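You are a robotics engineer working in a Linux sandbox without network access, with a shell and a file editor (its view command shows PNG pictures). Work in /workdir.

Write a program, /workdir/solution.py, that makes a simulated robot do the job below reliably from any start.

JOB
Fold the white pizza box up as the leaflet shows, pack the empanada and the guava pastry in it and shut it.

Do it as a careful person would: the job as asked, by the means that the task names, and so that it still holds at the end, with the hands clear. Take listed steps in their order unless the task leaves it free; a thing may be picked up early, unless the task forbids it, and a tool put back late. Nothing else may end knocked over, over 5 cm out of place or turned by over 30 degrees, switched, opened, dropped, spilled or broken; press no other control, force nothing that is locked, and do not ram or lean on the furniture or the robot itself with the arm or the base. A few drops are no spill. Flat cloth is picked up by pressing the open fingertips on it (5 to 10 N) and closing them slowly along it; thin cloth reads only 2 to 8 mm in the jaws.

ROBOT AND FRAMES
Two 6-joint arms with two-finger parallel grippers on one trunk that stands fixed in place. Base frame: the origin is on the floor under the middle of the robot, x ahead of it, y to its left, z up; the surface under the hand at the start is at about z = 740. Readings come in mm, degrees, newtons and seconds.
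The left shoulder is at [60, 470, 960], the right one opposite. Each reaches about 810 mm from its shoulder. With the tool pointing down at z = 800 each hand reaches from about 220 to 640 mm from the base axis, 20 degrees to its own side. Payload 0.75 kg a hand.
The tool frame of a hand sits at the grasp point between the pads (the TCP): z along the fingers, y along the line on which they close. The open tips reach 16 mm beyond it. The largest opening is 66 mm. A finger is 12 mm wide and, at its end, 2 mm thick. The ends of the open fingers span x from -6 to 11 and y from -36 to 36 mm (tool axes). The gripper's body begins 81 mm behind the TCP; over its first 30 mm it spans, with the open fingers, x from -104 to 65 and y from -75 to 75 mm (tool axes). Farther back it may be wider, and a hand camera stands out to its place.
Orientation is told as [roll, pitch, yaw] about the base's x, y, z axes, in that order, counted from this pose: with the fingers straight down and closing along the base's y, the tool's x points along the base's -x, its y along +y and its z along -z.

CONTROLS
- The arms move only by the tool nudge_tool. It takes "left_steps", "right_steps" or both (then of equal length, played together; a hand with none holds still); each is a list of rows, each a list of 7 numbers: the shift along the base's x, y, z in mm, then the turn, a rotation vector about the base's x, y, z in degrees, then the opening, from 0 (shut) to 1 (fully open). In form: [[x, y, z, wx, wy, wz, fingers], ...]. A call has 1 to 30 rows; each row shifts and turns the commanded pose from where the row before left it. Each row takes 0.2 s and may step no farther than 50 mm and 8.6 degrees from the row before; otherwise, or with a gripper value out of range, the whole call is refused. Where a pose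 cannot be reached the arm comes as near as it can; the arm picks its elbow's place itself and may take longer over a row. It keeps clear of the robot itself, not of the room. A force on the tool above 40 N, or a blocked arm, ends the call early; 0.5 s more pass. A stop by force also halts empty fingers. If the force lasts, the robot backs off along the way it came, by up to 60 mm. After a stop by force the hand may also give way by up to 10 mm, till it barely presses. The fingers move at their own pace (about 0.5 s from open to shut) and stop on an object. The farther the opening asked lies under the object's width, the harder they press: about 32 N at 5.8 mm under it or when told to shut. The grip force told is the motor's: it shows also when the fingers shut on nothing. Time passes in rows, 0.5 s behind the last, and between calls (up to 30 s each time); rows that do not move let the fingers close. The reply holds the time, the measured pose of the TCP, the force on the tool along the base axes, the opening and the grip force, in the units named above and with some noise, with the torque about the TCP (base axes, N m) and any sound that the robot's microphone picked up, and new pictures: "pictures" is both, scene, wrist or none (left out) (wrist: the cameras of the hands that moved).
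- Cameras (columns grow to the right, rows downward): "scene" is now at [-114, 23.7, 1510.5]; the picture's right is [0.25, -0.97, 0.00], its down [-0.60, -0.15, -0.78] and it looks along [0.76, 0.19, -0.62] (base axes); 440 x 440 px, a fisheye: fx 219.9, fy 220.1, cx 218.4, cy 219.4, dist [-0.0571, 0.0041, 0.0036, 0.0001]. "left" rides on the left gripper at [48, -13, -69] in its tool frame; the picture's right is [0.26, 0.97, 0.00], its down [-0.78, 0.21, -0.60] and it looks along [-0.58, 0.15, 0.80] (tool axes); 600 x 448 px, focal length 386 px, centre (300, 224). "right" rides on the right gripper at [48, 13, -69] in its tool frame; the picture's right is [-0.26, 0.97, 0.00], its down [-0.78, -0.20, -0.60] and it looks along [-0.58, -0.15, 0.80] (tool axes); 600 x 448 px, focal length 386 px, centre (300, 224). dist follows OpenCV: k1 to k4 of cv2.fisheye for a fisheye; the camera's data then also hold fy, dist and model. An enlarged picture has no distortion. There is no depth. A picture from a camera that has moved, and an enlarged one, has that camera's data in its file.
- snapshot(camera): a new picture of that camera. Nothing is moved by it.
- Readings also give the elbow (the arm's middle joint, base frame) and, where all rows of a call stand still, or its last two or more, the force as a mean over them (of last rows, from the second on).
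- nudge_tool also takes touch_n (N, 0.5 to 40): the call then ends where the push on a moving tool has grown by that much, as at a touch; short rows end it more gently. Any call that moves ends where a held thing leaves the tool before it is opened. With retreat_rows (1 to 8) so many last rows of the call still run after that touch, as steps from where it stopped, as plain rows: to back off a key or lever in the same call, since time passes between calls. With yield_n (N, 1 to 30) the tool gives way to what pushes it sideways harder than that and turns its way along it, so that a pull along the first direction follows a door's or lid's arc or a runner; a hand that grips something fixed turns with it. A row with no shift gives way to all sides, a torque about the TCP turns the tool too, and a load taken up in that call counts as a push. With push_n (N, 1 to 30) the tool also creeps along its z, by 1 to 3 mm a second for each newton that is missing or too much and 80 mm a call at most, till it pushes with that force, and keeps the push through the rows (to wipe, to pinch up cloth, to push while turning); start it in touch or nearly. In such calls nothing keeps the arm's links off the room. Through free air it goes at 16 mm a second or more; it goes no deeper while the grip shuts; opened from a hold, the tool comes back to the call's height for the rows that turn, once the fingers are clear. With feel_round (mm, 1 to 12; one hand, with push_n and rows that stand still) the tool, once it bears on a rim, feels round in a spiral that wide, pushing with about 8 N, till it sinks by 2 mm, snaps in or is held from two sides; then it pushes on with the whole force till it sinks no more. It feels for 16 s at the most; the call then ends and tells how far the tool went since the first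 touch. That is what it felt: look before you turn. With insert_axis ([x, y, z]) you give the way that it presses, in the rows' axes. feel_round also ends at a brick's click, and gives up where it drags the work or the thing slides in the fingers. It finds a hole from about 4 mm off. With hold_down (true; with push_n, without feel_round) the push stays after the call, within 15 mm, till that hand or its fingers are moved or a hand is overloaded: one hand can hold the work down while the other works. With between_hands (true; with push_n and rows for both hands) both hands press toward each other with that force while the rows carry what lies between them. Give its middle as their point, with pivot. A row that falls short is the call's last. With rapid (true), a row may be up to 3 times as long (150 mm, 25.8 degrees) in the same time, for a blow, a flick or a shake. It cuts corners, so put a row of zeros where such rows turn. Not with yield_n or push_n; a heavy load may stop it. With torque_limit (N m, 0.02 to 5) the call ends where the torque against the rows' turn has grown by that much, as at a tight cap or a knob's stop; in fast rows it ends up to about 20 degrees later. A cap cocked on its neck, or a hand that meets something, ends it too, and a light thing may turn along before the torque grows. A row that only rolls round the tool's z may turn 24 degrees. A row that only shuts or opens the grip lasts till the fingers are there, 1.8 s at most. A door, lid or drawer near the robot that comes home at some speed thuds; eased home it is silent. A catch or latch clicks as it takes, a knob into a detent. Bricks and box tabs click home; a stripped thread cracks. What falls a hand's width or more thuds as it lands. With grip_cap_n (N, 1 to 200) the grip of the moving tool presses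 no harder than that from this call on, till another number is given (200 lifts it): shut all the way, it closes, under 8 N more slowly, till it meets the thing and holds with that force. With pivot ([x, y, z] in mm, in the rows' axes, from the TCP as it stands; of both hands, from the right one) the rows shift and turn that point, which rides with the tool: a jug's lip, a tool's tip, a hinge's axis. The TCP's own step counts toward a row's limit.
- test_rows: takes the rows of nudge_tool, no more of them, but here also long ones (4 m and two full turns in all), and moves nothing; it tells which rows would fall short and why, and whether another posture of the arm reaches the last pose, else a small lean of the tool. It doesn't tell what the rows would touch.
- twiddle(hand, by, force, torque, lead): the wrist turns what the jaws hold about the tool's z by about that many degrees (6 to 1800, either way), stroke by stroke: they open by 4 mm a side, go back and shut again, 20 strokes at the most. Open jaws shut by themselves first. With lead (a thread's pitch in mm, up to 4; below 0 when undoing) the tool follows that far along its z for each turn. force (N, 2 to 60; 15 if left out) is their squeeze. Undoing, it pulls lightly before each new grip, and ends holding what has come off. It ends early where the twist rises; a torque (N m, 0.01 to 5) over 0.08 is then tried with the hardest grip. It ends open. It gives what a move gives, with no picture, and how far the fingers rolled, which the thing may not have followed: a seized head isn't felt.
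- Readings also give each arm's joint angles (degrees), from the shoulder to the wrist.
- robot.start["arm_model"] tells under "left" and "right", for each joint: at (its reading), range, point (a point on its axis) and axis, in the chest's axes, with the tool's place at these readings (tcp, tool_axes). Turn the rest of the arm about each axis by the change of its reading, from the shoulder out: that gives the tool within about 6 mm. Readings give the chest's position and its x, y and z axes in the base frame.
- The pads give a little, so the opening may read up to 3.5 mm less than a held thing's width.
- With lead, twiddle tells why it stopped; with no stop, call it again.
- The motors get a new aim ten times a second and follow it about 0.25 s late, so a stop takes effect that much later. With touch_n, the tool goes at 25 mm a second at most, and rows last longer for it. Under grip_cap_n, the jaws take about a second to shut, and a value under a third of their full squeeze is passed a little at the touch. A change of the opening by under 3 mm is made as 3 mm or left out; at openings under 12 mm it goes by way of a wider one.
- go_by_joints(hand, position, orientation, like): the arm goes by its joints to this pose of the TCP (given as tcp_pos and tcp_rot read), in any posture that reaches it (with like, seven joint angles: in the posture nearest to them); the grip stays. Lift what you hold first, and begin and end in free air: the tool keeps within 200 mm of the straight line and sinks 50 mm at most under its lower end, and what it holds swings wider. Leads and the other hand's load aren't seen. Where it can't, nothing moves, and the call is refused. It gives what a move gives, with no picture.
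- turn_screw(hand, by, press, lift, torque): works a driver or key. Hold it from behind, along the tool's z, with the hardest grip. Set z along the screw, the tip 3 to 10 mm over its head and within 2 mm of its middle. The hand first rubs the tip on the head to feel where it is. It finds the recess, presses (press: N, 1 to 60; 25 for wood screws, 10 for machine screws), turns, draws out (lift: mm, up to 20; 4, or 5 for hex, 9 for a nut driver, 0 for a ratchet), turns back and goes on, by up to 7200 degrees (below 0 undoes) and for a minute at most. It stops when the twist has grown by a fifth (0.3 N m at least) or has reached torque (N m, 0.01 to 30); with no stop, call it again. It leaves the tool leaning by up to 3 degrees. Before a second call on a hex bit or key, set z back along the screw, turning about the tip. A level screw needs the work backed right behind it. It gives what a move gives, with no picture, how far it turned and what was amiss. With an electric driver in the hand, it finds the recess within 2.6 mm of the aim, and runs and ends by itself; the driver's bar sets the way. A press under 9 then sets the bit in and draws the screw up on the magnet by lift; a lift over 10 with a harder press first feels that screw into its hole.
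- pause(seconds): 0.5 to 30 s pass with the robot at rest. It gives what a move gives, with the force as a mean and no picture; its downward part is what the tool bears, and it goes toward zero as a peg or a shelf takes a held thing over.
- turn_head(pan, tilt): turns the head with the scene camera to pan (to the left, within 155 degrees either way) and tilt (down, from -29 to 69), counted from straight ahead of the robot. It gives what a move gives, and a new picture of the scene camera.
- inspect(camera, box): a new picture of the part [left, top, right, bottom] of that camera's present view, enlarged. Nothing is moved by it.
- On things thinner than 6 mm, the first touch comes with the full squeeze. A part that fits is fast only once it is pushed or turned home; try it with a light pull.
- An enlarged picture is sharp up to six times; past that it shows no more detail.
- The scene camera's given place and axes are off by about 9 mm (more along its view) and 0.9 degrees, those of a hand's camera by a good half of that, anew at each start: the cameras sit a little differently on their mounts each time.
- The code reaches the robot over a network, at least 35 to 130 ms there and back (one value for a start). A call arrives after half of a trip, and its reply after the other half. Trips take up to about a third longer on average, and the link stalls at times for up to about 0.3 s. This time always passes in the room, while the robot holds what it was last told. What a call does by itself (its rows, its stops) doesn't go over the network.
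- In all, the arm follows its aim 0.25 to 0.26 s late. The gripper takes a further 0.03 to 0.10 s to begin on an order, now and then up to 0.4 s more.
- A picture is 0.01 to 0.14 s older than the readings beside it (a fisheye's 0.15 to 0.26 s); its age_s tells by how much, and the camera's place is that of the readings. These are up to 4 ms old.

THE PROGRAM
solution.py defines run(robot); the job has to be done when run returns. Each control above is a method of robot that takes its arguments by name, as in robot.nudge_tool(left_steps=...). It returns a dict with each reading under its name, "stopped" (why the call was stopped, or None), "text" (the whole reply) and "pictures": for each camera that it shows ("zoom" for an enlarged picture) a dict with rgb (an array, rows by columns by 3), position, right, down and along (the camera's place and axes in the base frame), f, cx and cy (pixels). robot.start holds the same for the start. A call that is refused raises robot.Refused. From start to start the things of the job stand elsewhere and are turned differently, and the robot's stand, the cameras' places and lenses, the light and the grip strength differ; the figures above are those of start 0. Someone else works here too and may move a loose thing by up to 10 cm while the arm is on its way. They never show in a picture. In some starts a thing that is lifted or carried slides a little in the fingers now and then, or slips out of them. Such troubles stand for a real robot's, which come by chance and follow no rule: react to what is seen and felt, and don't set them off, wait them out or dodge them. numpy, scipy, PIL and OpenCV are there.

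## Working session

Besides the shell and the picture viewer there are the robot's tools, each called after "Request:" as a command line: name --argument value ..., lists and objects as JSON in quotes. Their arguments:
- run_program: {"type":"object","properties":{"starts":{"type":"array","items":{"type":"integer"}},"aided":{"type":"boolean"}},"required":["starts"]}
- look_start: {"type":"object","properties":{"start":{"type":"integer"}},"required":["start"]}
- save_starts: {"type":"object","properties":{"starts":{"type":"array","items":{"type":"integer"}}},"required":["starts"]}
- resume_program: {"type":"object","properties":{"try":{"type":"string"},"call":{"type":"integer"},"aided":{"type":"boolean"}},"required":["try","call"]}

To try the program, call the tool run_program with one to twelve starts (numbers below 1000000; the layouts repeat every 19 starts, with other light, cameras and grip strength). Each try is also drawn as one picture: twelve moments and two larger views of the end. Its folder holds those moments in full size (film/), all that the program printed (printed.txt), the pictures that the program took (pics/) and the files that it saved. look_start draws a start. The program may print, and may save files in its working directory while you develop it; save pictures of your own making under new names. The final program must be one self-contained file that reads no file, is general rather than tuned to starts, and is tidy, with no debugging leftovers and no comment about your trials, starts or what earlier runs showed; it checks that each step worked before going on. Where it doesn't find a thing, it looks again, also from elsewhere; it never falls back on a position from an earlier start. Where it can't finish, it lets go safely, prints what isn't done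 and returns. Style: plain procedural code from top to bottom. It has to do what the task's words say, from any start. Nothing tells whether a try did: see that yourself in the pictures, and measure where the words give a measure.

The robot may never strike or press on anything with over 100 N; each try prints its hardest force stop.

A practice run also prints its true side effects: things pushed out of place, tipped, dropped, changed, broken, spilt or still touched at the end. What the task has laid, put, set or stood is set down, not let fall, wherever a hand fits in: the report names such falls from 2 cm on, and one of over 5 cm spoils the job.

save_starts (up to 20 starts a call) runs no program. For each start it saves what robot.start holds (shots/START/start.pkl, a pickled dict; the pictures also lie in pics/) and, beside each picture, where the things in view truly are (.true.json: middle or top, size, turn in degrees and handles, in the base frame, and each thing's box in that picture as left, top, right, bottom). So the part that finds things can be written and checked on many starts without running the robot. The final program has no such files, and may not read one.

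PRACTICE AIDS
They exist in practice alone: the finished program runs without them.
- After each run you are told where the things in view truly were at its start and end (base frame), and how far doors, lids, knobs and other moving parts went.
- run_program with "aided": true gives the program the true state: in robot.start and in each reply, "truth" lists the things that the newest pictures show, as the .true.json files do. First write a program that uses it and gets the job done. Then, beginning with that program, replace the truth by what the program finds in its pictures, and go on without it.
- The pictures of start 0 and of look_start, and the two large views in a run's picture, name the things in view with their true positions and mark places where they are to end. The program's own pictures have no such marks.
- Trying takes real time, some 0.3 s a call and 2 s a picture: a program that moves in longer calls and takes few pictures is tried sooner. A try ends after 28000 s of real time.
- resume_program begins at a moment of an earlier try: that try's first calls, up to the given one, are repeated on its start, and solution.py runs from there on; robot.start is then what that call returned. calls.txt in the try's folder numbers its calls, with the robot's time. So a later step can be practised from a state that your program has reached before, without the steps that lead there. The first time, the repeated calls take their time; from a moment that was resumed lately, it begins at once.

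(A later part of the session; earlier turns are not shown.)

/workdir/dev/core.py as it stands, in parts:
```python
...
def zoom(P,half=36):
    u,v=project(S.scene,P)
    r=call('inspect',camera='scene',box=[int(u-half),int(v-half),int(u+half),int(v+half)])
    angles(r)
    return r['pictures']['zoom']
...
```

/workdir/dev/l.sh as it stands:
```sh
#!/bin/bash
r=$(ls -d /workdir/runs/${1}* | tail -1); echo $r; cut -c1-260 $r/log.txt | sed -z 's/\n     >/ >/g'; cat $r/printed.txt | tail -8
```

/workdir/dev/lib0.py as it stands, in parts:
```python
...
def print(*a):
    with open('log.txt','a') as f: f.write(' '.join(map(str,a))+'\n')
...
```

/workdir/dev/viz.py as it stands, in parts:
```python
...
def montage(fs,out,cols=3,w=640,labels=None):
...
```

```bash
cd /workdir/dev; cat fold.py lid.py e6.py
```

```text
def wait(t): call('pause',seconds=t); save()
def tilted(u,v,roll=0): return aim(np.hypot(u,v),np.degrees(np.arctan2(v,u)),roll)
def stick(h): return tilted(10,25) if h=='right' else tilted(3,-16)
def raised(h,z):
    a=S.arm[h]; p,R=a.goal; low=min((p+R@[3.4,k*33*a.grip,16])[2] for k in(-1,1))
    return (p+[0,0,max(0,TABLE+z-low)],R,a.grip,np.zeros(3),a.tip)
def hold(h,u,v,force,over=70,R=None):
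    R=stick(h) if R is None else R
    return [raised(h,over),at((u,v,over),R),at((u,v,22),R),at((u,v,7),R)]+[at((u,v,CARD),R,push=(0,0,-force))]*2
def blade(bearing,roll,along):
    d=rz(bearing)[:,0]
    def place(r,z,out=0,up=0,lean=12,g=1,side=1):
        R=aim(lean,bearing+180,roll)
        return at(rz(bearing)@[r,along,z],R,g,side*np.sign(R[:,1]@S.B@d),d*out+[0,0,up])
    return place,d
def braced(h,force):
    a=S.arm[h]; return (*a.goal,a.grip,a.push*[0,0,1]+S.B@force,a.tip)
def scoop(h,place,d,edge,length,f,lean,top=29,kink=0):
    o='left' if h=='right' else 'right'
    for attempt in range(3):
        go('land',step=10,**{h:[place(edge+9,4,lean=6),place(edge+9,.5,0,-3,lean=6)]})
        go('push',n=3,**{h:place(edge,.5,-8,-2,lean=6),o:braced(o,d*.4*f)})
        edge=tip(h)@d; arc=curve(place,edge-length); give=.4*f
        go('lift',step=length/19,**{h:[arc(a,length-give*min(1,a/12)**.7-kink*(a/top)**2,f,lean=2) for a in np.array([.1,.28,.48,.76,1])*top]})
        ok=DRY or max(S.ang[k] for k in(('FW','WT') if kink else ('LS',) if d[0]<0 else ('RS',)))>10
        go('out',step=10,**{h:[place(edge+7,tip(h)[2]*.8,lean=6),place(edge+9,7,lean=lean if ok else 6)]})
        if ok: break
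        f+=2
    go('down',step=10,**{h:place(edge+8,.5,0,-3,lean=lean)})
    go('push',n=3,**{h:place(edge-2,.5,-5,-2,lean=lean)})
    return curve(place,tip(h)@d-length+1)
def curve(place,hinge):
    def arc(a,r,f=0,n=0,**kw):
        t=np.radians(a); return place(hinge+r*np.cos(t),.5+r*np.sin(t),-f*np.cos(t)-n*np.sin(t),n*np.cos(t),**kw)
    return arc
def fold_side(s):
    place,d=blade(90-90*s,-90,8*s)
    go('pre',left=[raised('left',75),place(138,75,lean=6),place(138,20,lean=6)],right=at((5,-110,60),tilted(0,42)),step=35,turn=8)
    go('hold',right=hold('right',5,-48,22,30,tilted(0,42)),step=35)
    arc=scoop('left',place,d,129,47.5,14,20)
    go('lift',left=[arc(a,r,7,2,lean=20) for a,r in((10,46),(20,44.5),(32,43),(45,42))],step=4.5)
    need('RS' if s>0 else 'LS',25)
    go('over',left=[arc(60,38,2,lean=20),arc(80,36,lean=20)]+flatten(arc),right=braced('right',d*0),step=9,rest=2); wait(8)
    return place,arc
def flatten(arc): return [arc(a,36,0,n,lean=20,g=.5) for a,n in((100,3),(120,4),(135,6),(145,7))]
def repress(s):
    place,d=blade(90-90*s,-90,8*s); arc=curve(place,81.5)
    go('pre',left=[raised('left',75),place(115,75,lean=20,g=.5),arc(50,40,lean=20,g=.5)],right=at((5,-110,60),tilted(0,42)),step=35,turn=8)
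    go('hold',right=hold('right',5,-50,14,30,tilted(0,42)),step=35)
    go('over',left=[arc(80,36,lean=20,g=.5)]+flatten(arc),step=9,rest=2); wait(8)
    go('off',left=[arc(130,36,lean=20,g=.5),arc(100,38,lean=20,g=.5),arc(60,42,g=.5),place(112,70,g=.5)],right=[raised('right',20),at((5,-130,70),tilted(0,42))],step=25)
def carry(place,arc,target):
    go('off',left=[arc(110,38,lean=20,g=.5),arc(70,40,g=.5),arc(35,43,g=.8)],step=25)
    truth_box()
    def grip(z,g): return place(81.5+.05*z,z,lean=3,g=g,side=0)
    go('pinch',left=[grip(21,.8),grip(21,0)],right=[raised('right',20),at((5,-130,70),tilted(0,42))],rest=2)
    start=S.box.copy(); move=np.array(target)-start; way=[grip(22,0)]
    for f in np.linspace(0,1,2+int(abs(move[2])/12))[1:]:
        set_box(start+f*move); way.append(grip(22,0))
    go('carry',left=way+[grip(21,0)],step=15,turn=4)
    go('let',left=[grip(21,.6)]*2+[grip(70,.6)])
def fold_ear(h,s):
    e=-SIDE[h]; o='left' if h=='right' else 'right'
    R=tilted(15 if s>0 else -5,22 if h=='right' else -20)
    def arc(a,z=45,r=35):
        t=np.radians(a); return at((s*(84-r*np.sin(t)),e*(83.5+r*np.cos(t)),z),R,depth=25)
    back=(56 if s>0 else -60)+(2.4 if o=='left' else 8)
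    go('ear',step=35,turn=8,**{h:[raised(h,70),arc(-55,95,46),arc(-55,45,46)],o:hold(o,back,40 if o=='left' else -17,12 if o=='left' else 16)})
    go('ear',step=14,rest=4,**{h:[arc(a) for a in(-25,0,20,50,75)+((93,) if h=='right' else (95,112))]})
    go('off',step=25,**{h:[arc(65),arc(30),arc(25,95)]})
def ray(a): return np.array([-np.cos(np.radians(a)),np.sin(np.radians(a))])
def on_inner(wall,curl,along,out=1.5):
    a=wall+curl
    return [-86.3,1.45]+48.2*ray(wall)+6.5*ray(wall+curl/2)+along*ray(a)+out*ray(a-90)
def raise_front():
    place,d=blade(-90,0,0)
    go('pre',right=[raised('right',75),place(195,75,lean=6),place(195,20,lean=6)],left=hold('left',0,42,16,R=tilted(3,-22)),step=35,turn=8)
    scoop('right',place,d,186,99.7,12,30,34,5)
    curl_front()
def on_front(wall,along,out=1.5): return [-86.3,1.45]+along*ray(wall)+out*ray(wall-90)
def prong(p,lean,push=(0,0),gap=66,side=-1): return at((0,*p),aim(lean,90,0),gap/66,side,(0,*push))
def curl_front():
    def behind(wall,curl): return prong(on_inner(wall,curl,45)-[0,14] if wall+curl<90 else on_inner(wall,curl,31),3,(5,-1))
    go('curl',right=[prong((-194,3),3),behind(2,20),behind(9,32),behind(13,48),behind(14,62),behind(14,78)],left=braced('left',np.zeros(3)),step=7)
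    go('curl',right=[behind(13,100),behind(12,122)],step=7,rest=8)
    go('let',right=[behind(12,90),prong((-178,36),15),prong((-160,4),45),prong((-131,2),45,(3,0))],step=15,turn=8)
    go('up',right=[prong(on_front(w,43,2.5),45,-4*ray(w-90)) for w in(15,30,45,60,75,85)],step=10,rest=3)
def roll_front():
    def poke(wall,curl,force): return prong(on_inner(wall,curl,34,2),30,-force*ray(wall+curl-90),side=1)
    go('round',right=[prong(on_front(60,43),45),prong((-150,45),35),prong((-135,95),30,side=1),prong((-135,70),30,side=1)],step=20)
    go('roll',right=[poke(45,60,0),poke(58,75,2),poke(62,92,4)],step=8)
    go('roll',right=[poke(66,115,7)],step=6)
    def clasp(wall,curl,clear=0,push=(8,-7)):
        p=on_inner(wall,curl,34); dv,dz=p-on_front(wall,18,1.5+clear)
        return prong(p,max(2,np.degrees(np.arctan2(dz,dv))),push,np.hypot(dv,dz),1)
    go('roll',right=[clasp(66+f*8,115+f*12,14*(1-f),(0,-7)) for f in np.linspace(.25,1,4)],pictures='wrist')
    go('roll',right=[clasp(74+f*9,127+f*20) for f in np.linspace(1/5,1,5)],pictures='wrist')
    go('roll',right=[clasp(83+f*6,147+f*20) for f in np.linspace(1/4,1,4)])
    R=aim(2,90,0)
    go('shut',right=at((0,-83,16),R,0,push=(0,6,-7)),n=2,rest=5,pictures='wrist')
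    go('open',right=[at((0,-83,16),R,.5)]*3)
    go('open',right=at((0,-83,75),R,.5))
def lid_frame(wall,bend):
    """Origin (on the lid's hinge) and axes of the lid in the box frame."""
    return np.array([0,86.3,1.45])+rx(wall)@[0,47.7,0],rx(wall+bend)
def gripping(frame,hinge,out,angle,point,slant,g,back=0,flip=1):
    """A grip on a panel that is folded by `angle` round a hinge of the lid; `out` points from the hinge to its edge when flat."""
    o,A=frame; out=np.array(out,float); line=np.cross(out,[0,0,1]); T=A@rv(line*angle)
    z=-(out*np.cos(np.radians(slant))+abs(line)*np.sin(np.radians(slant))); y=np.array([0,0,-1.*flip])
    return at(o+A@hinge+T@(out*point-z*back),S.B@T@np.c_[np.cross(y,z),y,z],g)
def flap_grip(wall,bend,angle=0,g=0,back=0): return gripping(lid_frame(wall,bend),[0,162,0],[0,1,0],angle,14,0,g,back)
def loosen_lid():
    place,d=blade(90,0,0)
    go('pre',step=35,turn=8,left=[raised('left',70),place(343,70,lean=6),place(343,20,lean=6)])
    go('land',step=10,left=[place(343,4,lean=6),place(343,.5,0,-1,lean=6)])
    S.arm['left'].dirn*=0
    go('push',n=3,left=place(332.5,tip('left')[2]+.2,-5,0,lean=6))
    arc=curve(place,tip('left')@d-200.5)
    go('lift',step=14,left=[arc(a,r,f,lean=l) for a,r,f,l in((1,200,5,6),(4,200,5,6),(10,199.5,5,8),(18,199,5,12),(27,198,4,16),(36,197,3,20),(44,197,2,26))],rest=5)
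    need('LID',15)
    go('out',left=[arc(30,200,lean=28),arc(16,204,lean=35),place(350,25,lean=45),place(345,4,lean=50)],step=20)
def raise_lid():
    place,d=blade(90,0,0)
    go('under',step=14,turn=8,left=[place(312,4,lean=52),place(308,30,lean=56),flap_grip(4,30,0,1)])
    go('grip',left=[flap_grip(4,34)]*3,grip_cap_n=200)
    need('LID',20)
    go('raise',turn=8,left=[flap_grip(*x) for x in((10,45),(20,60),(50,48),(75,34),(90,27))])
    wait(5)
    go('back',left=[flap_grip(72,26),flap_grip(54,25)])
    go('open',left=[flap_grip(54,25,0,1)]*3)
    go('out',left=flap_grip(54,25,0,1,60))
def twist_wing(s,wall,bend,slant=52,flip=1,top=148):
    def grip(angle,g,back=0):
        if DRY: pass
        return gripping(lid_frame(wall,bend),[77.5*s,128,0],[s,0,0],angle,24,slant,g,back,flip)
    go('pre',step=35,turn=8,left=[raised('left',290),grip(0,1,90)])
    go('in',left=grip(0,1))
    go('grip',left=[grip(0,0)]*3,grip_cap_n=200)
    go('twist',turn=8,left=[grip(a,0) for a in np.linspace(0,top,8)[1:]],rest=2)
    wait(7)
    go('back',turn=8,left=[grip(a,0) for a in np.linspace(top,94,4)[1:]])
    go('open',left=[grip(94,.25)]*2)
    go('out',left=grip(94,.25,90))
def twist_flap(wall,bend,top=125,a0=0):
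    def grip(k,angle,g,back=0): return flap_grip(wall*k,bend*k+8*(1-k),angle,g,back)
    go('pre',step=35,turn=8,left=[raised('left',290),grip(1,a0,1,60)])
    go('in',left=grip(1,a0,1))
    go('grip',left=[grip(1,a0,0)]*3)
    go('twist',turn=8,left=[grip(k,top*(1-k),0) for k in(.8,.6,.4,.2,0)],rest=2)
    wait(5)
    go('back',turn=8,left=[grip(k,a,0) for k,a in((.15,100),(.3,80),(.42,72))])
    go('open',left=[grip(.42,72,.3)]*2)
    go('out',left=grip(.42,72,.3,70))
def crease_ear(s,top=122):
    R=tilted(19 if s>0 else -5,-22)
    def arc(a,z=45,r=35):
        t=np.radians(a); return at((s*(83-r*np.sin(t)),83.5+r*np.cos(t),z),R,depth=25)
    go('ear',step=35,turn=8,left=[raised('left',70),arc(25,95,42),arc(25,45,42)],right=hold('right',0,-14,16,70,aim(24,90,-90)) if s>0 else None)
    go('ear',step=14,rest=2,left=[arc(a) for a in(50,75,95,110,top)])
    wait(7)
    go('off',step=25,left=[arc(95),arc(65),arc(45),arc(45,95)])
def shut_lid(wall,bend):
    def horn(v,z,force=0,brace=0,gap=16): return at((0,v,z),aim(42,90,0),gap/66,1,(0,brace,-force))
    def outside(wall,bend,along,clear=0):
        o,A=lid_frame(wall,bend); return o+A@[0,along,-2.5-clear],A[:,2]
    def shove(wall,bend,along,lean,gap=0,clear=0,force=0):
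        p,n=outside(wall,bend,along,clear); return at(p,aim(lean,-90,0),gap/66,-1,n*force)
    def clasp(bend,force=4,wall=90):
        low=[0,86.3,1.45]+rx(wall)@[0,30,-2]
        along=min(np.arange(30,70,.25),key=lambda r:abs(np.linalg.norm(outside(wall,bend,r)[0]-low)-66))
        p,n=outside(wall,bend,along); d=p-low
        return at(p,aim(np.degrees(np.arctan2(d[2],-d[1])),-90,0),1,-1,n*force-[0,4,0])
    def lean_on(bend,force): return clasp(bend)[:3]+(S.B@rx(90+bend)@[0,0,force],S.arm['left'].tip)
    def tuck(bend,flap,clear=0):
        o,A=lid_frame(90,bend); return at(o+A@([0,162,0]+rx(flap)@[0,20,-2.5-clear]),aim(45,90,0))
    if wall<80:
        go('pre',step=35,turn=8,right=[raised('right',80),horn(-105,80),horn(-97,58)],left=[raised('left',190),at((0,330,190),aim(55,-90,0)),shove(wall,bend,200,60,0,45),shove(wall,bend,140,60,0,35)])
        go('horn',step=8,right=[horn(-75,58),horn(-75,46,10)],rest=2)
        go('shut',step=20,left=[shove(wall+12,bend+3,128,60,force=1),shove(45,26,110,60,10,force=1.5),shove(62,30,85,62,35,force=2),shove(75,33,62,64,60,force=3)],right=horn(-75,46,10,2)); shots('')
        go('shut',step=8,left=[clasp(34,wall=82),clasp(38),clasp(50),clasp(58)],right=horn(-75,46,10,6)); shots('')
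    go('ease',n=2,right=horn(-75,46,5),left=lean_on(59,0))
    go('open',n=3,right=horn(-75,48,gap=30)); shots('')
    go('out',step=14,right=[horn(-77,60,gap=30),horn(-110,72,gap=30),at((0,-125,100),aim(45,90,0)),tuck(60,69,22)]); shots('')
    go('tuck',step=10,right=[tuck(60,72),tuck(67,88),tuck(73,100)],left=[lean_on(60,2),lean_on(67,3),lean_on(73,4)]); shots('right')
    go('tuck',step=10,right=[tuck(79,100)],left=[lean_on(80,5)]); shots('right')
    go('out',step=14,right=[tuck(79,80,8),at((0,-125,100),aim(45,90,0))]); shots('')
    go('home',step=5,left=lean_on(90,10),rest=3); shots('')
    wait(5); shots('')
    go('off',step=10,left=raised('left',130)); shots('')
    wait(20); shots('')
def main(robot):
    restore(robot,'065',165)
    b=S.box.copy(); b[1]=101; b[2]-=1; set_box(b)
    def on_lid(bend,along,force):
        o,A=lid_frame(90,bend); return at(o+A@[0,along,-2.5],aim(30,-90,0),1,-1,A[:,2]*force)
    def tuck(bend,flap,clear=0,w=20):
        o,A=lid_frame(90,bend); return at(o+A@([0,162,0]+rx(flap)@[0,w,-2.5-clear]),aim(45,90,0))
    go('tuck',step=5,right=[tuck(81,98,0,14)],left=[on_lid(82,50,6)]); shots('')
    go('out',step=14,right=[tuck(81,98,15,12),at((0,-125,100),aim(45,90,0))]); shots('')
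    go('home',step=5,left=on_lid(90,50,12),rest=3); shots('')
    wait(5); shots('')
    go('off',step=3,left=raised('left',62)); shots('')
    go('off',step=10,left=raised('left',130)); shots('')
    wait(20); shots('')
```

```bash
cd /workdir/dev; cat dry.py viz.py m.py; ls /workdir /workdir/runs | head -120; ls /workdir/runs/066_start9 /workdir/runs/066_start9/pics | head -60; ls /workdir/shots/0 /workdir/shots/0/*
```

```text
"""usage: dry.py [stand_x] ; runs solution.py's dry(robot) with a fake robot and reports reach, joints and clearances"""
import sys,numpy as np,importlib.util,os
from scipy.spatial import cKDTree
os.chdir('/tmp')
spec=importlib.util.spec_from_file_location('sol','/workdir/solution.py'); M=importlib.util.module_from_spec(spec); spec.loader.exec_module(M)
S=M.S; STAND=float(sys.argv[1]) if len(sys.argv)>1 else 515
def box(x,y,z,s=9):
    g=[np.linspace(a,b,max(2,int((b-a)/s)+1)) for a,b in(x,y,z)]
    P=np.stack(np.meshgrid(*g),-1).reshape(-1,3)
    return P[((P==P.min(0))|(P==P.max(0))).any(1)]
def hand(h,g):
    s=M.SIDE[h]; w=33*g; F=[]
    for k in(-1,1):
        for z,x0,x1,t in((16,-1.5,8.3,2),(5,-5,10,6.5),(-6,-9,13,11),(-20,-14,15,17),(-40,-20,18,26),(-60,-25,20,35),(-80,-28,20,42)):
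            F+=[(x,k*(w+y),z) for x in(x0,(x0+x1)/2,x1) for y in(0,t/2,t)]
    return np.vstack([F,box((-32,30),(-60,60),(-106,-81)),box((-24,24),(-75,75),(-104,-81)),box((-104,-58),(-21,21),(-125,-88)),box((-60,-30),(-12,12),(-135,-110)),box((36,65),(13*s-12,13*s+12),(-100,-62)),box((-30,30),(-30,30),(-215,-111),14)])
def cloud(h,p,R,g):
    q=M.ik(h,p,R); P=M.chain(h,q)[0]
    ring=np.vstack([np.eye(3),-np.eye(3)])*28
    arm=(np.linspace(P[2],P[3],12)[:,None]+ring).reshape(-1,3)
    return np.vstack([hand(h,g)@R.T+p,arm]),q
T=[0]
def inside(poly,Q):
    import cv2
    return np.array([cv2.pointPolygonTest(np.array(poly,np.float32),(float(x),float(y)),False)>=0 for x,y in Q])
FLAT={}
for k,(_,_,_,poly) in M.PANELS.items():
    p=np.array(poly); Q=np.stack(np.meshgrid(*[np.linspace(a,b,int((b-a)/3)+2) for a,b in zip(p.min(0),p.max(0))]),-1).reshape(-1,2)
    FLAT[k]=np.c_[Q[inside(poly,Q)],np.full(inside(poly,Q).sum(),1.45)]
def dense(h,g):
    Z=np.arange(-10,-81,-3.); F=[]
    x0,x1,t=(np.interp(-Z,[-16,-5,6,20,40,60,80],v) for v in([-1.5,-5,-9,-14,-20,-25,-28],[8.3,10,13,15,18,20,20],[2,6.5,11,17,26,35,42]))
    for k in(-1,1):
        for i,z in enumerate(Z): F+=[(x,k*(33*g+y),z) for x in np.linspace(x0[i],x1[i],6) for y in(0,t[i]/2,t[i])]
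    return np.vstack([F,hand(h,g)[126:]])
def near_card(h,p,R,g):
    A=getattr(S,'folds',None)
    if A is None: return 999,''
    P=((dense(h,g)@R.T+p)-S.c)@S.B; tree=cKDTree(P); best=(999,'')
    for k in getattr(S,'watch',FLAT):
        Rk,t=M.panel_pose(k,A); best=min(best,(tree.query(FLAT[k]@Rk.T+t,distance_upper_bound=40)[0].min()-1.5,k))
    return best
def check(tag,way):
    n=len(next(iter(way.values()))); rep={h:dict(reach=0,plate=999,stand=999,low=999,q=[],card=(999,'')) for h in way}; gap=999
    for i in range(n):
        C={}
        for h,a in S.arm.items():
            p,R,g=way[h][i][:3] if h in way else (*a.goal,a.grip)
            C[h],q=cloud(h,p,R,g)
            if h in way:
                r=rep[h]; P=C[h]; r['reach']=max(r['reach'],M.reach(h,p,R)); r['q'].append(q)
                r['plate']=min(r['plate'],np.hypot(np.maximum(P[:,0]-184,0),np.maximum(P[:,2]-833,0)).min())
                k=P[:,2]<1015; r['stand']=min(r['stand'],(STAND+.3*(P[k,2]-740)-P[k,0]).min() if k.any() else 999)
                r['card']=min(r['card'],near_card(h,p,R,g)); r['low']=min(r['low'],P[126:,2].min()-740)
        gap=min(gap,cKDTree(C['left']).query(C['right'])[0].min())
    out=f'{T[0]:5.1f} {tag:7s} n{n:<3d} gap{gap:4.0f}{"!" if gap<15 else " "}'
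    for h,r in rep.items():
        q=np.array(r['q']); bad=(abs(np.diff(q,axis=0)).max() if n>1 else 0)>25 or abs(q[:,5]).max()>170 or abs(q[:,3]).max()>170 or q[:,4].max()>125 or q[:,4].min()<12
        out+=f" | {h[0]} r{r['reach']:.0f}{'!' if r['reach']>592 else ''} pl{r['plate']:.0f}{'!' if r['plate']<6 else ''} st{r['stand']:.0f}{'!' if r['stand']<6 else ''} lo{r['low']:.0f} {r['card'][1]}{r['card'][0]:.0f}{'!' if r['card'][0]<3 else ''} q{np.round(q[-1]).astype(int)}{'!' if bad else ''}"
    if '!' in out or len(sys.argv)>2: print(out)
M.DRY=check; M.log=lambda *a:None; M.save=lambda *a:None; M.show=lambda *a:None; M.angles=lambda r:None
def call(name,**kw):
    S.n+=1
    if name=='nudge_tool': T[0]+=.6+.2*len(kw.get('left_steps') or kw['right_steps'])
    for h,a in S.arm.items(): a.q=M.ik(h,*a.goal)-a.off
    return dict(stopped=None,text='')
M.call=call; S.ang=__import__("collections").defaultdict(lambda:2.5); M.truth_box=lambda *a,**k:None; M.shots=lambda *a:None
M.run(type('R',(),{'start':{}})); print('time',T[0])
import json,pickle,glob,os
import numpy as np, cv2
from PIL import Image, ImageDraw
def load(png):
    c=json.load(open(png[:-4]+'.json'))
    c={k:(np.array(v) if isinstance(v,list) else v) for k,v in c.items()}
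    c['rgb']=np.array(Image.open(png).convert('RGB'))
    return c
def project(c,P):
    d=np.asarray(P,float)-c['position']
    x,y,z=d@c['right'],d@c['down'],d@c['along']
    if c.get('model')=='fisheye':
        r=np.hypot(x,y)+1e-9; th=np.arctan2(r,z); k=c['dist']
        td=th*(1+k[0]*th**2+k[1]*th**4+k[2]*th**6+k[3]*th**8)
        return np.stack([c['cx']+c['f']*td*x/r,c['cy']+c['fy']*td*y/r],-1)
    z=np.maximum(z,1e-3)
    return np.stack([c['cx']+c['f']*x/z,c['cy']+c['f']*y/z],-1)
def top(c,x0,x1,y0,y1,s,z=742):
    xs=np.arange(x1,x0,-s); ys=np.arange(y1,y0,-s)
    X,Y=np.meshgrid(xs,ys,indexing='ij')
    uv=project(c,np.stack([X,Y,np.full_like(X,z,dtype=float)],-1)).astype(np.float32)
    return cv2.remap(c['rgb'],uv[...,0],uv[...,1],cv2.INTER_CUBIC)
def montage(fs,out,cols=3,w=640,labels=None):
    ims=[Image.open(f).convert('RGB') if isinstance(f,str) else Image.fromarray(f) for f in fs]
    ims=[im.resize((w,int(im.height*w/im.width)),Image.LANCZOS) for im in ims]
    h=max(i.height for i in ims)
    W=Image.new('RGB',(w*cols,h*((len(ims)+cols-1)//cols)))
    d=ImageDraw.Draw(W)
    for i,im in enumerate(ims):
        W.paste(im,((i%cols)*w,(i//cols)*h))
        t=labels[i] if labels else (os.path.basename(fs[i]) if isinstance(fs[i],str) else str(i))
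        d.rectangle([(i%cols)*w,(i//cols)*h,(i%cols)*w+7*len(t)+4,(i//cols)*h+12],fill=(0,0,0))
        d.text(((i%cols)*w+2,(i//cols)*h),t,fill=(255,255,0))
    W.save(out)
import sys,glob
sys.path.insert(0,'/workdir/dev')
from viz import *
import argparse
a=argparse.ArgumentParser(); a.add_argument('run',nargs='?',default='last'); a.add_argument('-p',default='*'); a.add_argument('-c',type=int,default=3); a.add_argument('-w',type=int,default=500); a.add_argument('-a',type=int,default=1); a.add_argument('-b',type=int,default=9999); a.add_argument('-s',type=int,default=1)
a=a.parse_args()
run=sorted(glob.glob('/workdir/runs/*'))[-1] if a.run=='last' else sorted(glob.glob('/workdir/runs/'+a.run+'*'))[-1]
fs=[f for f in sorted(glob.glob(run+'/pics/*'+a.p+'*.png')) if a.a<=int(os.path.basename(f).split('_')[0])<=a.b][::a.s]
print(run,len(fs))
montage(fs,'/workdir/pics/m.png',a.c,a.w)
/workdir:
__pycache__
dev
pics
runs
shots
solution.py
start0
tools_dump.py

/workdir/runs:
002_start0
003_start9
004_start8
005_start8
006_start12
007_start12
008_start0
009_start0
010_start9
011_start9
012_start9
013_start9
014_start9
015_start9
016_start9
017_start9
018_start9
019_start9
020_start9
021_start9
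022_start9
023_start9
024_start9
025_start9
026_start9
027_start9
028_start9
029_start9
030_start9
031_start9
032_start9
033_start9
034_start9
035_start9
036_start9
037_start0
037_start14
037_start4
037_start5
038_start9
039_start9
040_start9
041_start9
042_start9
043_start9
044_start9
045_start9
046_start9
047_start9
048_start9
049_start9
050_start9
051_start9
052_start9
053_start9
054_start9
055_start9
056_start9
057_start9
058_start9
059_start9
060_start9
061_start9
062_start9
063_start9
064_start9
065_start9
066_start9
/workdir/runs/066_start9:
calls.txt
film
film.png
log.txt
pics
printed.txt
solution.py
st_166.pkl
st_167.pkl
st_168.pkl
st_169.pkl
st_170.pkl
st_171.pkl
st_172.pkl
st_173.pkl
st_174.pkl
st_175.pkl
st_176.pkl
st_177.pkl
st_178.pkl
st_179.pkl

/workdir/runs/066_start9/pics:
216_right.json
216_right.png
218_zoom.json
218_zoom.png
220_zoom.json
220_zoom.png
222_zoom.json
222_zoom.png
225_zoom.json
225_zoom.png
227_zoom.json
227_zoom.png
229_zoom.json
229_zoom.png
232_zoom.json
232_zoom.png
/workdir/shots/0/start.pkl

/workdir/shots/0:
pics
start.pkl

/workdir/shots/0/pics:
000_left.json
000_left.png
000_left.true.json
000_right.json
000_right.png
000_right.true.json
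000_scene.json
000_scene.png
000_scene.true.json
```

```bash
cd /workdir; cat shots/0/pics/000_scene.true.json | head -c 5000; echo; cat runs/066_start9/pics/*zoom.json | head -c 1500; dev/l.sh 063 | head -80
```

```text
{"time_s": 0.0, "things": [{"name": "white pizza box", "centre": [483.0, 73.0, 741.0], "size": [163.0, 173.0, 3.0], "yaw": -9.0, "tilt": 0, "foot_top_z": [740.0, 743.0], "box": [216, 253, 264, 293]}, {"name": "empanada", "centre": [377.0, -240.0, 755.0], "size": [110.0, 56.0, 22.0], "yaw": -78.0, "tilt": 0, "foot_top_z": [744.0, 766.0], "box": [297, 293, 323, 308]}, {"name": "white pizza box inside", "top": [484.0, 75.0, 743.0], "size": [136.0, 136.0], "yaw": -9.0}, {"name": "guava pastry", "centre": [477.0, -230.0, 755.0], "size": [90.0, 52.0, 23.0], "yaw": -88.0, "tilt": 0, "foot_top_z": [744.0, 767.0], "box": [296, 273, 317, 289]}, {"name": "white pizza box left side", "centre": [379.0, 90.0, 741.0], "moves": "turns", "axis": [0.16, 0.99, 0.0], "pivot": [403.0, 86.0, 741.0], "now": 0.0, "shut_open": [90.0, 0.0], "box": [212, 279, 253, 301]}, {"name": "white pizza box left back ear", "centre": [397.0, 199.0, 741.0], "handles": [[410.0, 218.0, 741.0]], "moves": "turns", "axis": [0.99, -0.16, 0.0], "pivot": [392.0, 173.0, 741.0], "now": 0.0, "shut_open": [90.0, 0.0], "box": [201, 275, 216, 287]}, {"name": "small baking sheet", "centre": [427.0, -235.0, 744.0], "size": [150.0, 220.0, 8.0], "yaw": -84.0, "tilt": 0, "foot_top_z": [740.0, 748.0], "box": [286, 269, 330, 318]}, {"name": "white pizza box left front ear", "centre": [361.0, -21.0, 741.0], "handles": [[367.0, -45.0, 741.0]], "moves": "turns", "axis": [-0.99, 0.16, 0.0], "pivot": [365.0, 8.0, 741.0], "now": -0.0, "shut_open": [90.0, 0.0], "box": [249, 292, 266, 304]}, {"name": "white pizza box back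 wall", "centre": [501.0, 183.0, 741.0], "moves": "turns", "axis": [0.99, -0.16, 0.0], "pivot": [497.0, 159.0, 741.0], "now": -0.0, "shut_open": [90.0, 0.0], "box": [205, 251, 229, 278]}, {"name": "white pizza box front wall", "centre": [466.0, -36.0, 741.0], "moves": "turns", "axis": [-0.99, 0.16, 0.0], "pivot": [469.0, -12.0, 741.0], "now": -0.0, "shut_open": [90.0, 0.0], "box": [253, 264, 274, 296]}, {"name": "white pizza box left lid wing", "centre": [425.0, 305.0, 741.0], "handles": [[413.0, 318.0, 741.0]], "moves": "turns", "axis": [0.16, 0.99, 0.0], "pivot": [442.0, 299.0, 741.0], "now": 0.0, "shut_open": [90.0, 0.0], "box": [173, 263, 204, 277]}, {"name": "white pizza box inner wall", "centre": [457.0, -90.0, 741.0], "handles": [[454.0, -105.0, 741.0]], "moves": "turns", "axis": [-0.99, 0.16, 0.0], "pivot": [461.0, -66.0, 741.0], "now": 0.0, "shut_open": [90.0, 0.0], "box": [266, 267, 284, 299]}, {"name": "white pizza box wall top", "centre": [461.0, -63.0, 741.0], "moves": "turns", "axis": [-0.99, 0.16, 0.0], "pivot": [462.0, -60.0, 741.0], "now": -0.0, "shut_open": [90.0, 0.0]}, {"name": "white pizza box lid", "centre": [518.0, 287.0, 741.0], "moves": "turns", "axis": [0.99, -0.16, 0.0], "pivot": [505.0, 206.0, 741.0], "now": 0.0, "shut_open": [90.0, 0.0], "box": [174, 241, 220, 274]}, {"name": "white pizza box right side", "centre": [588.0, 56.0, 741.0], "moves": "turns", "axis": [-0.16, -0.99, 0.0], "pivot": [564.0, 60.0, 741.0], "now": 0.0, "shut_open": [90.0, 0.0], "box": [231, 246, 267, 264]}, {"name": "white pizza box right back ear", "centre": [605.0, 165.0, 741.0], "handles": [[605.0, 186.0, 741.0]], "moves": "turns", "axis": [0.99, -0.16, 0.0], "pivot": [602.0, 138.0, 741.0], "now": 0.0, "shut_open": [90.0, 0.0], "box": [220, 245, 233, 253]}]}
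{"position": [-128.8, 13.9, 1485.2], "right": [0.1744, -0.9847, 0.0], "down": [-0.8068, -0.1428, -0.5733], "along": [0.5646, 0.1, -0.8193], "f": 916.6, "cx": 276.4, "cy": 198.7, "age_s": 0.23}{"position": [-128.8, 13.9, 1485.2], "right": [0.1743, -0.9847, 0.0], "down": [-0.8068, -0.1428, -0.5733], "along": [0.5646, 0.1, -0.8193], "f": 916.6, "cx": 276.4, "cy": 198.7, "age_s": 0.217}{"position": [-129.1, 13.8, 1485.1], "right": [0.1744, -0.9847, 0.0], "down": [-0.8067, -0.1428, -0.5735], "along": [0.5647, 0.1, -0.8192], "f": 916.6, "cx": 276.4, "cy": 198.7, "age_s": 0.239}{"position": [-129.1, 13.8, 1485.1], "right": [0.1744, -0.9847, 0.0], "down": [-0.8067, -0.1428, -0.5735], "along": [0.5647, 0.1, -0.8192], "f": 916.6, "cx": 276.4, "cy": 198.7, "age_s": 0.233}{"position": [-128.8, 13.9, 1485.2], "right": [0.1744, -0.9847, 0.0], "down": [-0.8068, -0.1429, -0.5733], "along": [0.5646, 0.1, -0.8193], "f": 916.6, "cx": 276.4, "cy": 198.7, "age_s": 0.212}{"position": [-128.8, 13.9, 1485.2], "right": [0.1744, -0.9847, 0.0], "down": [-0.8068, -0.1429, -0.5733], "along": [0.5646, 0.1, -0.8193], "f": 916.6, "cx": 276.4, "cy": 198.7, "age_s": 0.232}{"position": [-128.8, 13.9, 1485.2], "right": [0.1744, -0.9847, 0.0], "down": [-0.8068, -0.1429, -0.5733], "along": [0.5646, 0.1, -0.8193], "f": 916.6, "cx": 276.4, "cy": 198.7, "age_s": 0.212}/workdir/runs/063_start9
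127 pre l at -140.7,231.9,215.7 err 0.3,0.0,5.5 F 4,-6,3 w66/0 r161 
128 in l at -99.8,189.7,143.4 err 1.7,-0.1,2.2 F -1,1,6 w66/0 r130 
129 grip l at -100.8,189.2,142.5 err 0.7,-0.6,1.4 F -0,1,0 w2/33 r129  > LID=21 LW=0.9
130 twist l at -56.0,187.3,144.2 err -1.1,4.6,-1.1 F -1,4,4 w4/33 r336  > LID=9.4 FLAP=-24 LW=148
132 back l at -74.2,169.7,154.5 err 1.6,0.4,0.9 F 8,-7,-2 w2/33 r302  > LID=16 FLAP=-6.7 LW=94 box=(337,115,741,1,0)
133 open l at -75.9,169.0,154.5 err -0.1,-0.3,0.9 F -1,1,2 w17/0 r301  > LW=88
134 out l at -72.2,178.6,244.7 err 0.9,0.8,1.6 F -1,-2,-6 w17/0 r352 
136 pre l at -0.1,260.4,223.0 err -0.1,-0.4,-0.1 F 0,-1,4 w66/0 r317 
137 in l at -0.8,222.5,177.7 err -0.8,0.5,0.3 F 1,1,4 w66/0 r293 
138 grip l at -0.5,221.4,176.5 err -0.5,-0.6,-0.8 F 2,0,-1 w2/33 r293  > LID=18 FLAP=-8.2
139 twist l at -0.1,289.8,35.2 err -0.1,4.9,1.0 F -4,10,4 w2/33 r349  > LID=9.0 FLAP=125
141 back l at -0.0,272.6,105.6 err -0.0,0.4,-0.0 F -0,-0,0 w2/33 r311  > LID=22 FLAP=69
142 open l at -0.2,271.8,106.7 err -0.2,-0.4,1.0 F -2,1,-1 w20/0 r312  > LID=21
143 out l at -0.6,260.3,173.8 err -0.6,0.6,-0.7 F 1,0,-6 w20/0 r344  > BW=9.5
145 pre l at -0.4,273.9,49.2 err -0.4,1.1,0.4 F 3,1,2 w0/26 r291 
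145 pre r at 1.3,-97.5,59.0 err 1.3,-0.5,1.0 F -4,-4,1 w16/0 r439  > LID=20 box=(335,111,741,1,0)
146 horn r at -0.8,-74.3,43.1 err -0.8,0.7,-2.9 F -6,-6,14 w18/6 r456  > box=(335,109,741,1,0)
147 shut l at -0.4,81.3,107.4 err -0.4,-0.6,0.1 F -6,3,6 w60/0 r280 
147 shut r at -1.1,-75.8,41.5 err -1.1,-0.8,-4.5 F 4,3,13 w17/7 r455  > BW=67 LID=42 box=(335,109,746,1,3)
149 shut l at -2.3,56.6,89.4 err -2.3,-1.0,-0.5 F 2,3,-8 w66/0 r291 
149 shut r at -1.9,-76.1,41.0 err -1.9,-1.1,-5.0 F 0,-5,12 w18/10 r455  > LBE=90 BW=89 WT=81 IW=98 LID=37 box=(334,108,744,1,2)
151 shut l at -1.5,47.6,83.9 err -1.5,-0.9,-0.3 F -2,5,-6 w66/0 r295 
151 shut r at -2.0,-76.0,40.9 err -2.0,-1.0,-5.1 F 0,-5,12 w18/9 r455  > BW=90 LID=48
153 shut l at -0.9,41.1,77.1 err -0.9,-0.4,-0.8 F -1,5,-5 w66/0 r304 
153 shut r at -2.1,-76.0,40.9 err -2.1,-1.0,-5.1 F -0,-5,12 w18/9 r455  > LID=59
155 shut l at 1.4,37.4,74.3 err 1.4,1.2,2.2 F -2,10,-0 w66/0 r315 
155 shut r at -2.1,-76.0,40.9 err -2.1,-1.0,-5.1 F 1,-4,11 w18/10 r455  > LBE=95 LID=62 FLAP=68 box=(334,107,742,0,1)
158 shut l at 2.8,36.1,73.5 err 2.8,3.4,6.4 F -6,21,11 w65/0 r323 
158 shut r at -1.9,-76.5,40.7 err -1.9,-1.5,-5.3 F 2,-4,13 w18/10 r455  > LBE=104 RBE=105 FLAP=67 box=(335,107,741,0,0) > LBE=107 RBE=107 > LBE=108 RBE=109
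161 shut l at 4.3,34.3,74.1 err 4.3,4.2,11.4 F -11,27,20 w64/0 r332 
161 shut r at -0.7,-77.4,40.8 err -0.7,-2.4,-5.2 F 1,-6,16 w18/11 r454  > LBE=113 RBE=114 WT=82 IW=97 box=(336,106,741,0,0)
   text: ['stopped in row 1 (left hand): the force on the tool passed its limit at 55 N (the readings are from after the stop); the commanded pose is now the measured one']
164 shut l at 6.4,31.9,76.1 err 0.0,0.0,0.0 F 4,-1,2 w66/0 r338 STOP
164 shut r at 0.5,-79.1,40.5 err 0.0,0.0,0.0 F -0,-3,2 w19/11 r454 STOP > LBE=106 RBE=106 WT=84 IW=95 box=(338,104,742,0,0)
CRASH Exception('stopped') [('run', 177), ('main', 546), ('shut_lid', 531), ('go', 126)]
```

```bash
cd /workdir; for r in runs/0[1-6]*; do n=$(ls $r/pics 2>/dev/null | grep -c 'zoom.png'); t=$(ls $r/pics | grep -c true); echo -n "$(basename $r):$n/$t "; done; echo; python3 - <<'E'
import sys,glob
sys.path.insert(0,'dev')
from viz import *
fs=[]
for r,k in (('047',[0,-1]),('048',[0,-1]),('051',[-1]),('060',[-1]),('063',[0,3]),('066',[-1])):
    z=sorted(glob.glob(f'runs/{r}*/pics/*zoom.png'))
    fs+=[z[i] for i in k if z]
print(fs)
montage(fs,'pics/m.png',3,600)
E
```

```text
010_start9:3/0 011_start9:2/0 012_start9:0/0 013_start9:0/0 014_start9:0/0 015_start9:0/0 016_start9:0/0 017_start9:0/0 018_start9:0/0 019_start9:0/0 020_start9:0/0 021_start9:0/0 022_start9:0/0 023_start9:3/0 024_start9:0/0 025_start9:0/0 026_start9:5/0 027_start9:1/0 028_start9:1/0 029_start9:1/0 030_start9:0/0 031_start9:0/0 032_start9:0/0 033_start9:0/0 034_start9:0/0 035_start9:0/0 036_start9:3/0 037_start0:1/0 037_start14:1/0 037_start4:1/0 037_start5:1/0 038_start9:2/0 039_start9:1/0 040_start9:1/0 041_start9:1/0 042_start9:2/0 043_start9:0/0 044_start9:1/0 045_start9:0/0 046_start9:0/0 047_start9:1/0 048_start9:2/0 049_start9:1/0 050_start9:1/0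 051_start9:1/0 052_start9:1/0 053_start9:1/0 054_start9:0/0 055_start9:1/0 056_start9:1/0 057_start9:3/0 058_start9:1/0 059_start9:0/0 060_start9:5/0 061_start9:3/0 062_start9:2/0 063_start9:10/0 064_start9:1/0 065_start9:10/0 066_start9:7/0 
['runs/047_start9/pics/076_zoom.png', 'runs/047_start9/pics/076_zoom.png', 'runs/048_start9/pics/104_zoom.png', 'runs/048_start9/pics/116_zoom.png', 'runs/051_start9/pics/130_zoom.png', 'runs/060_start9/pics/187_zoom.png', 'runs/063_start9/pics/170_zoom.png', 'runs/063_start9/pics/195_zoom.png', 'runs/066_start9/pics/232_zoom.png']ls: cannot access 'runs/018_start9/pics': No such file or directory
ls: cannot access 'runs/021_start9/pics': No such file or directory
```

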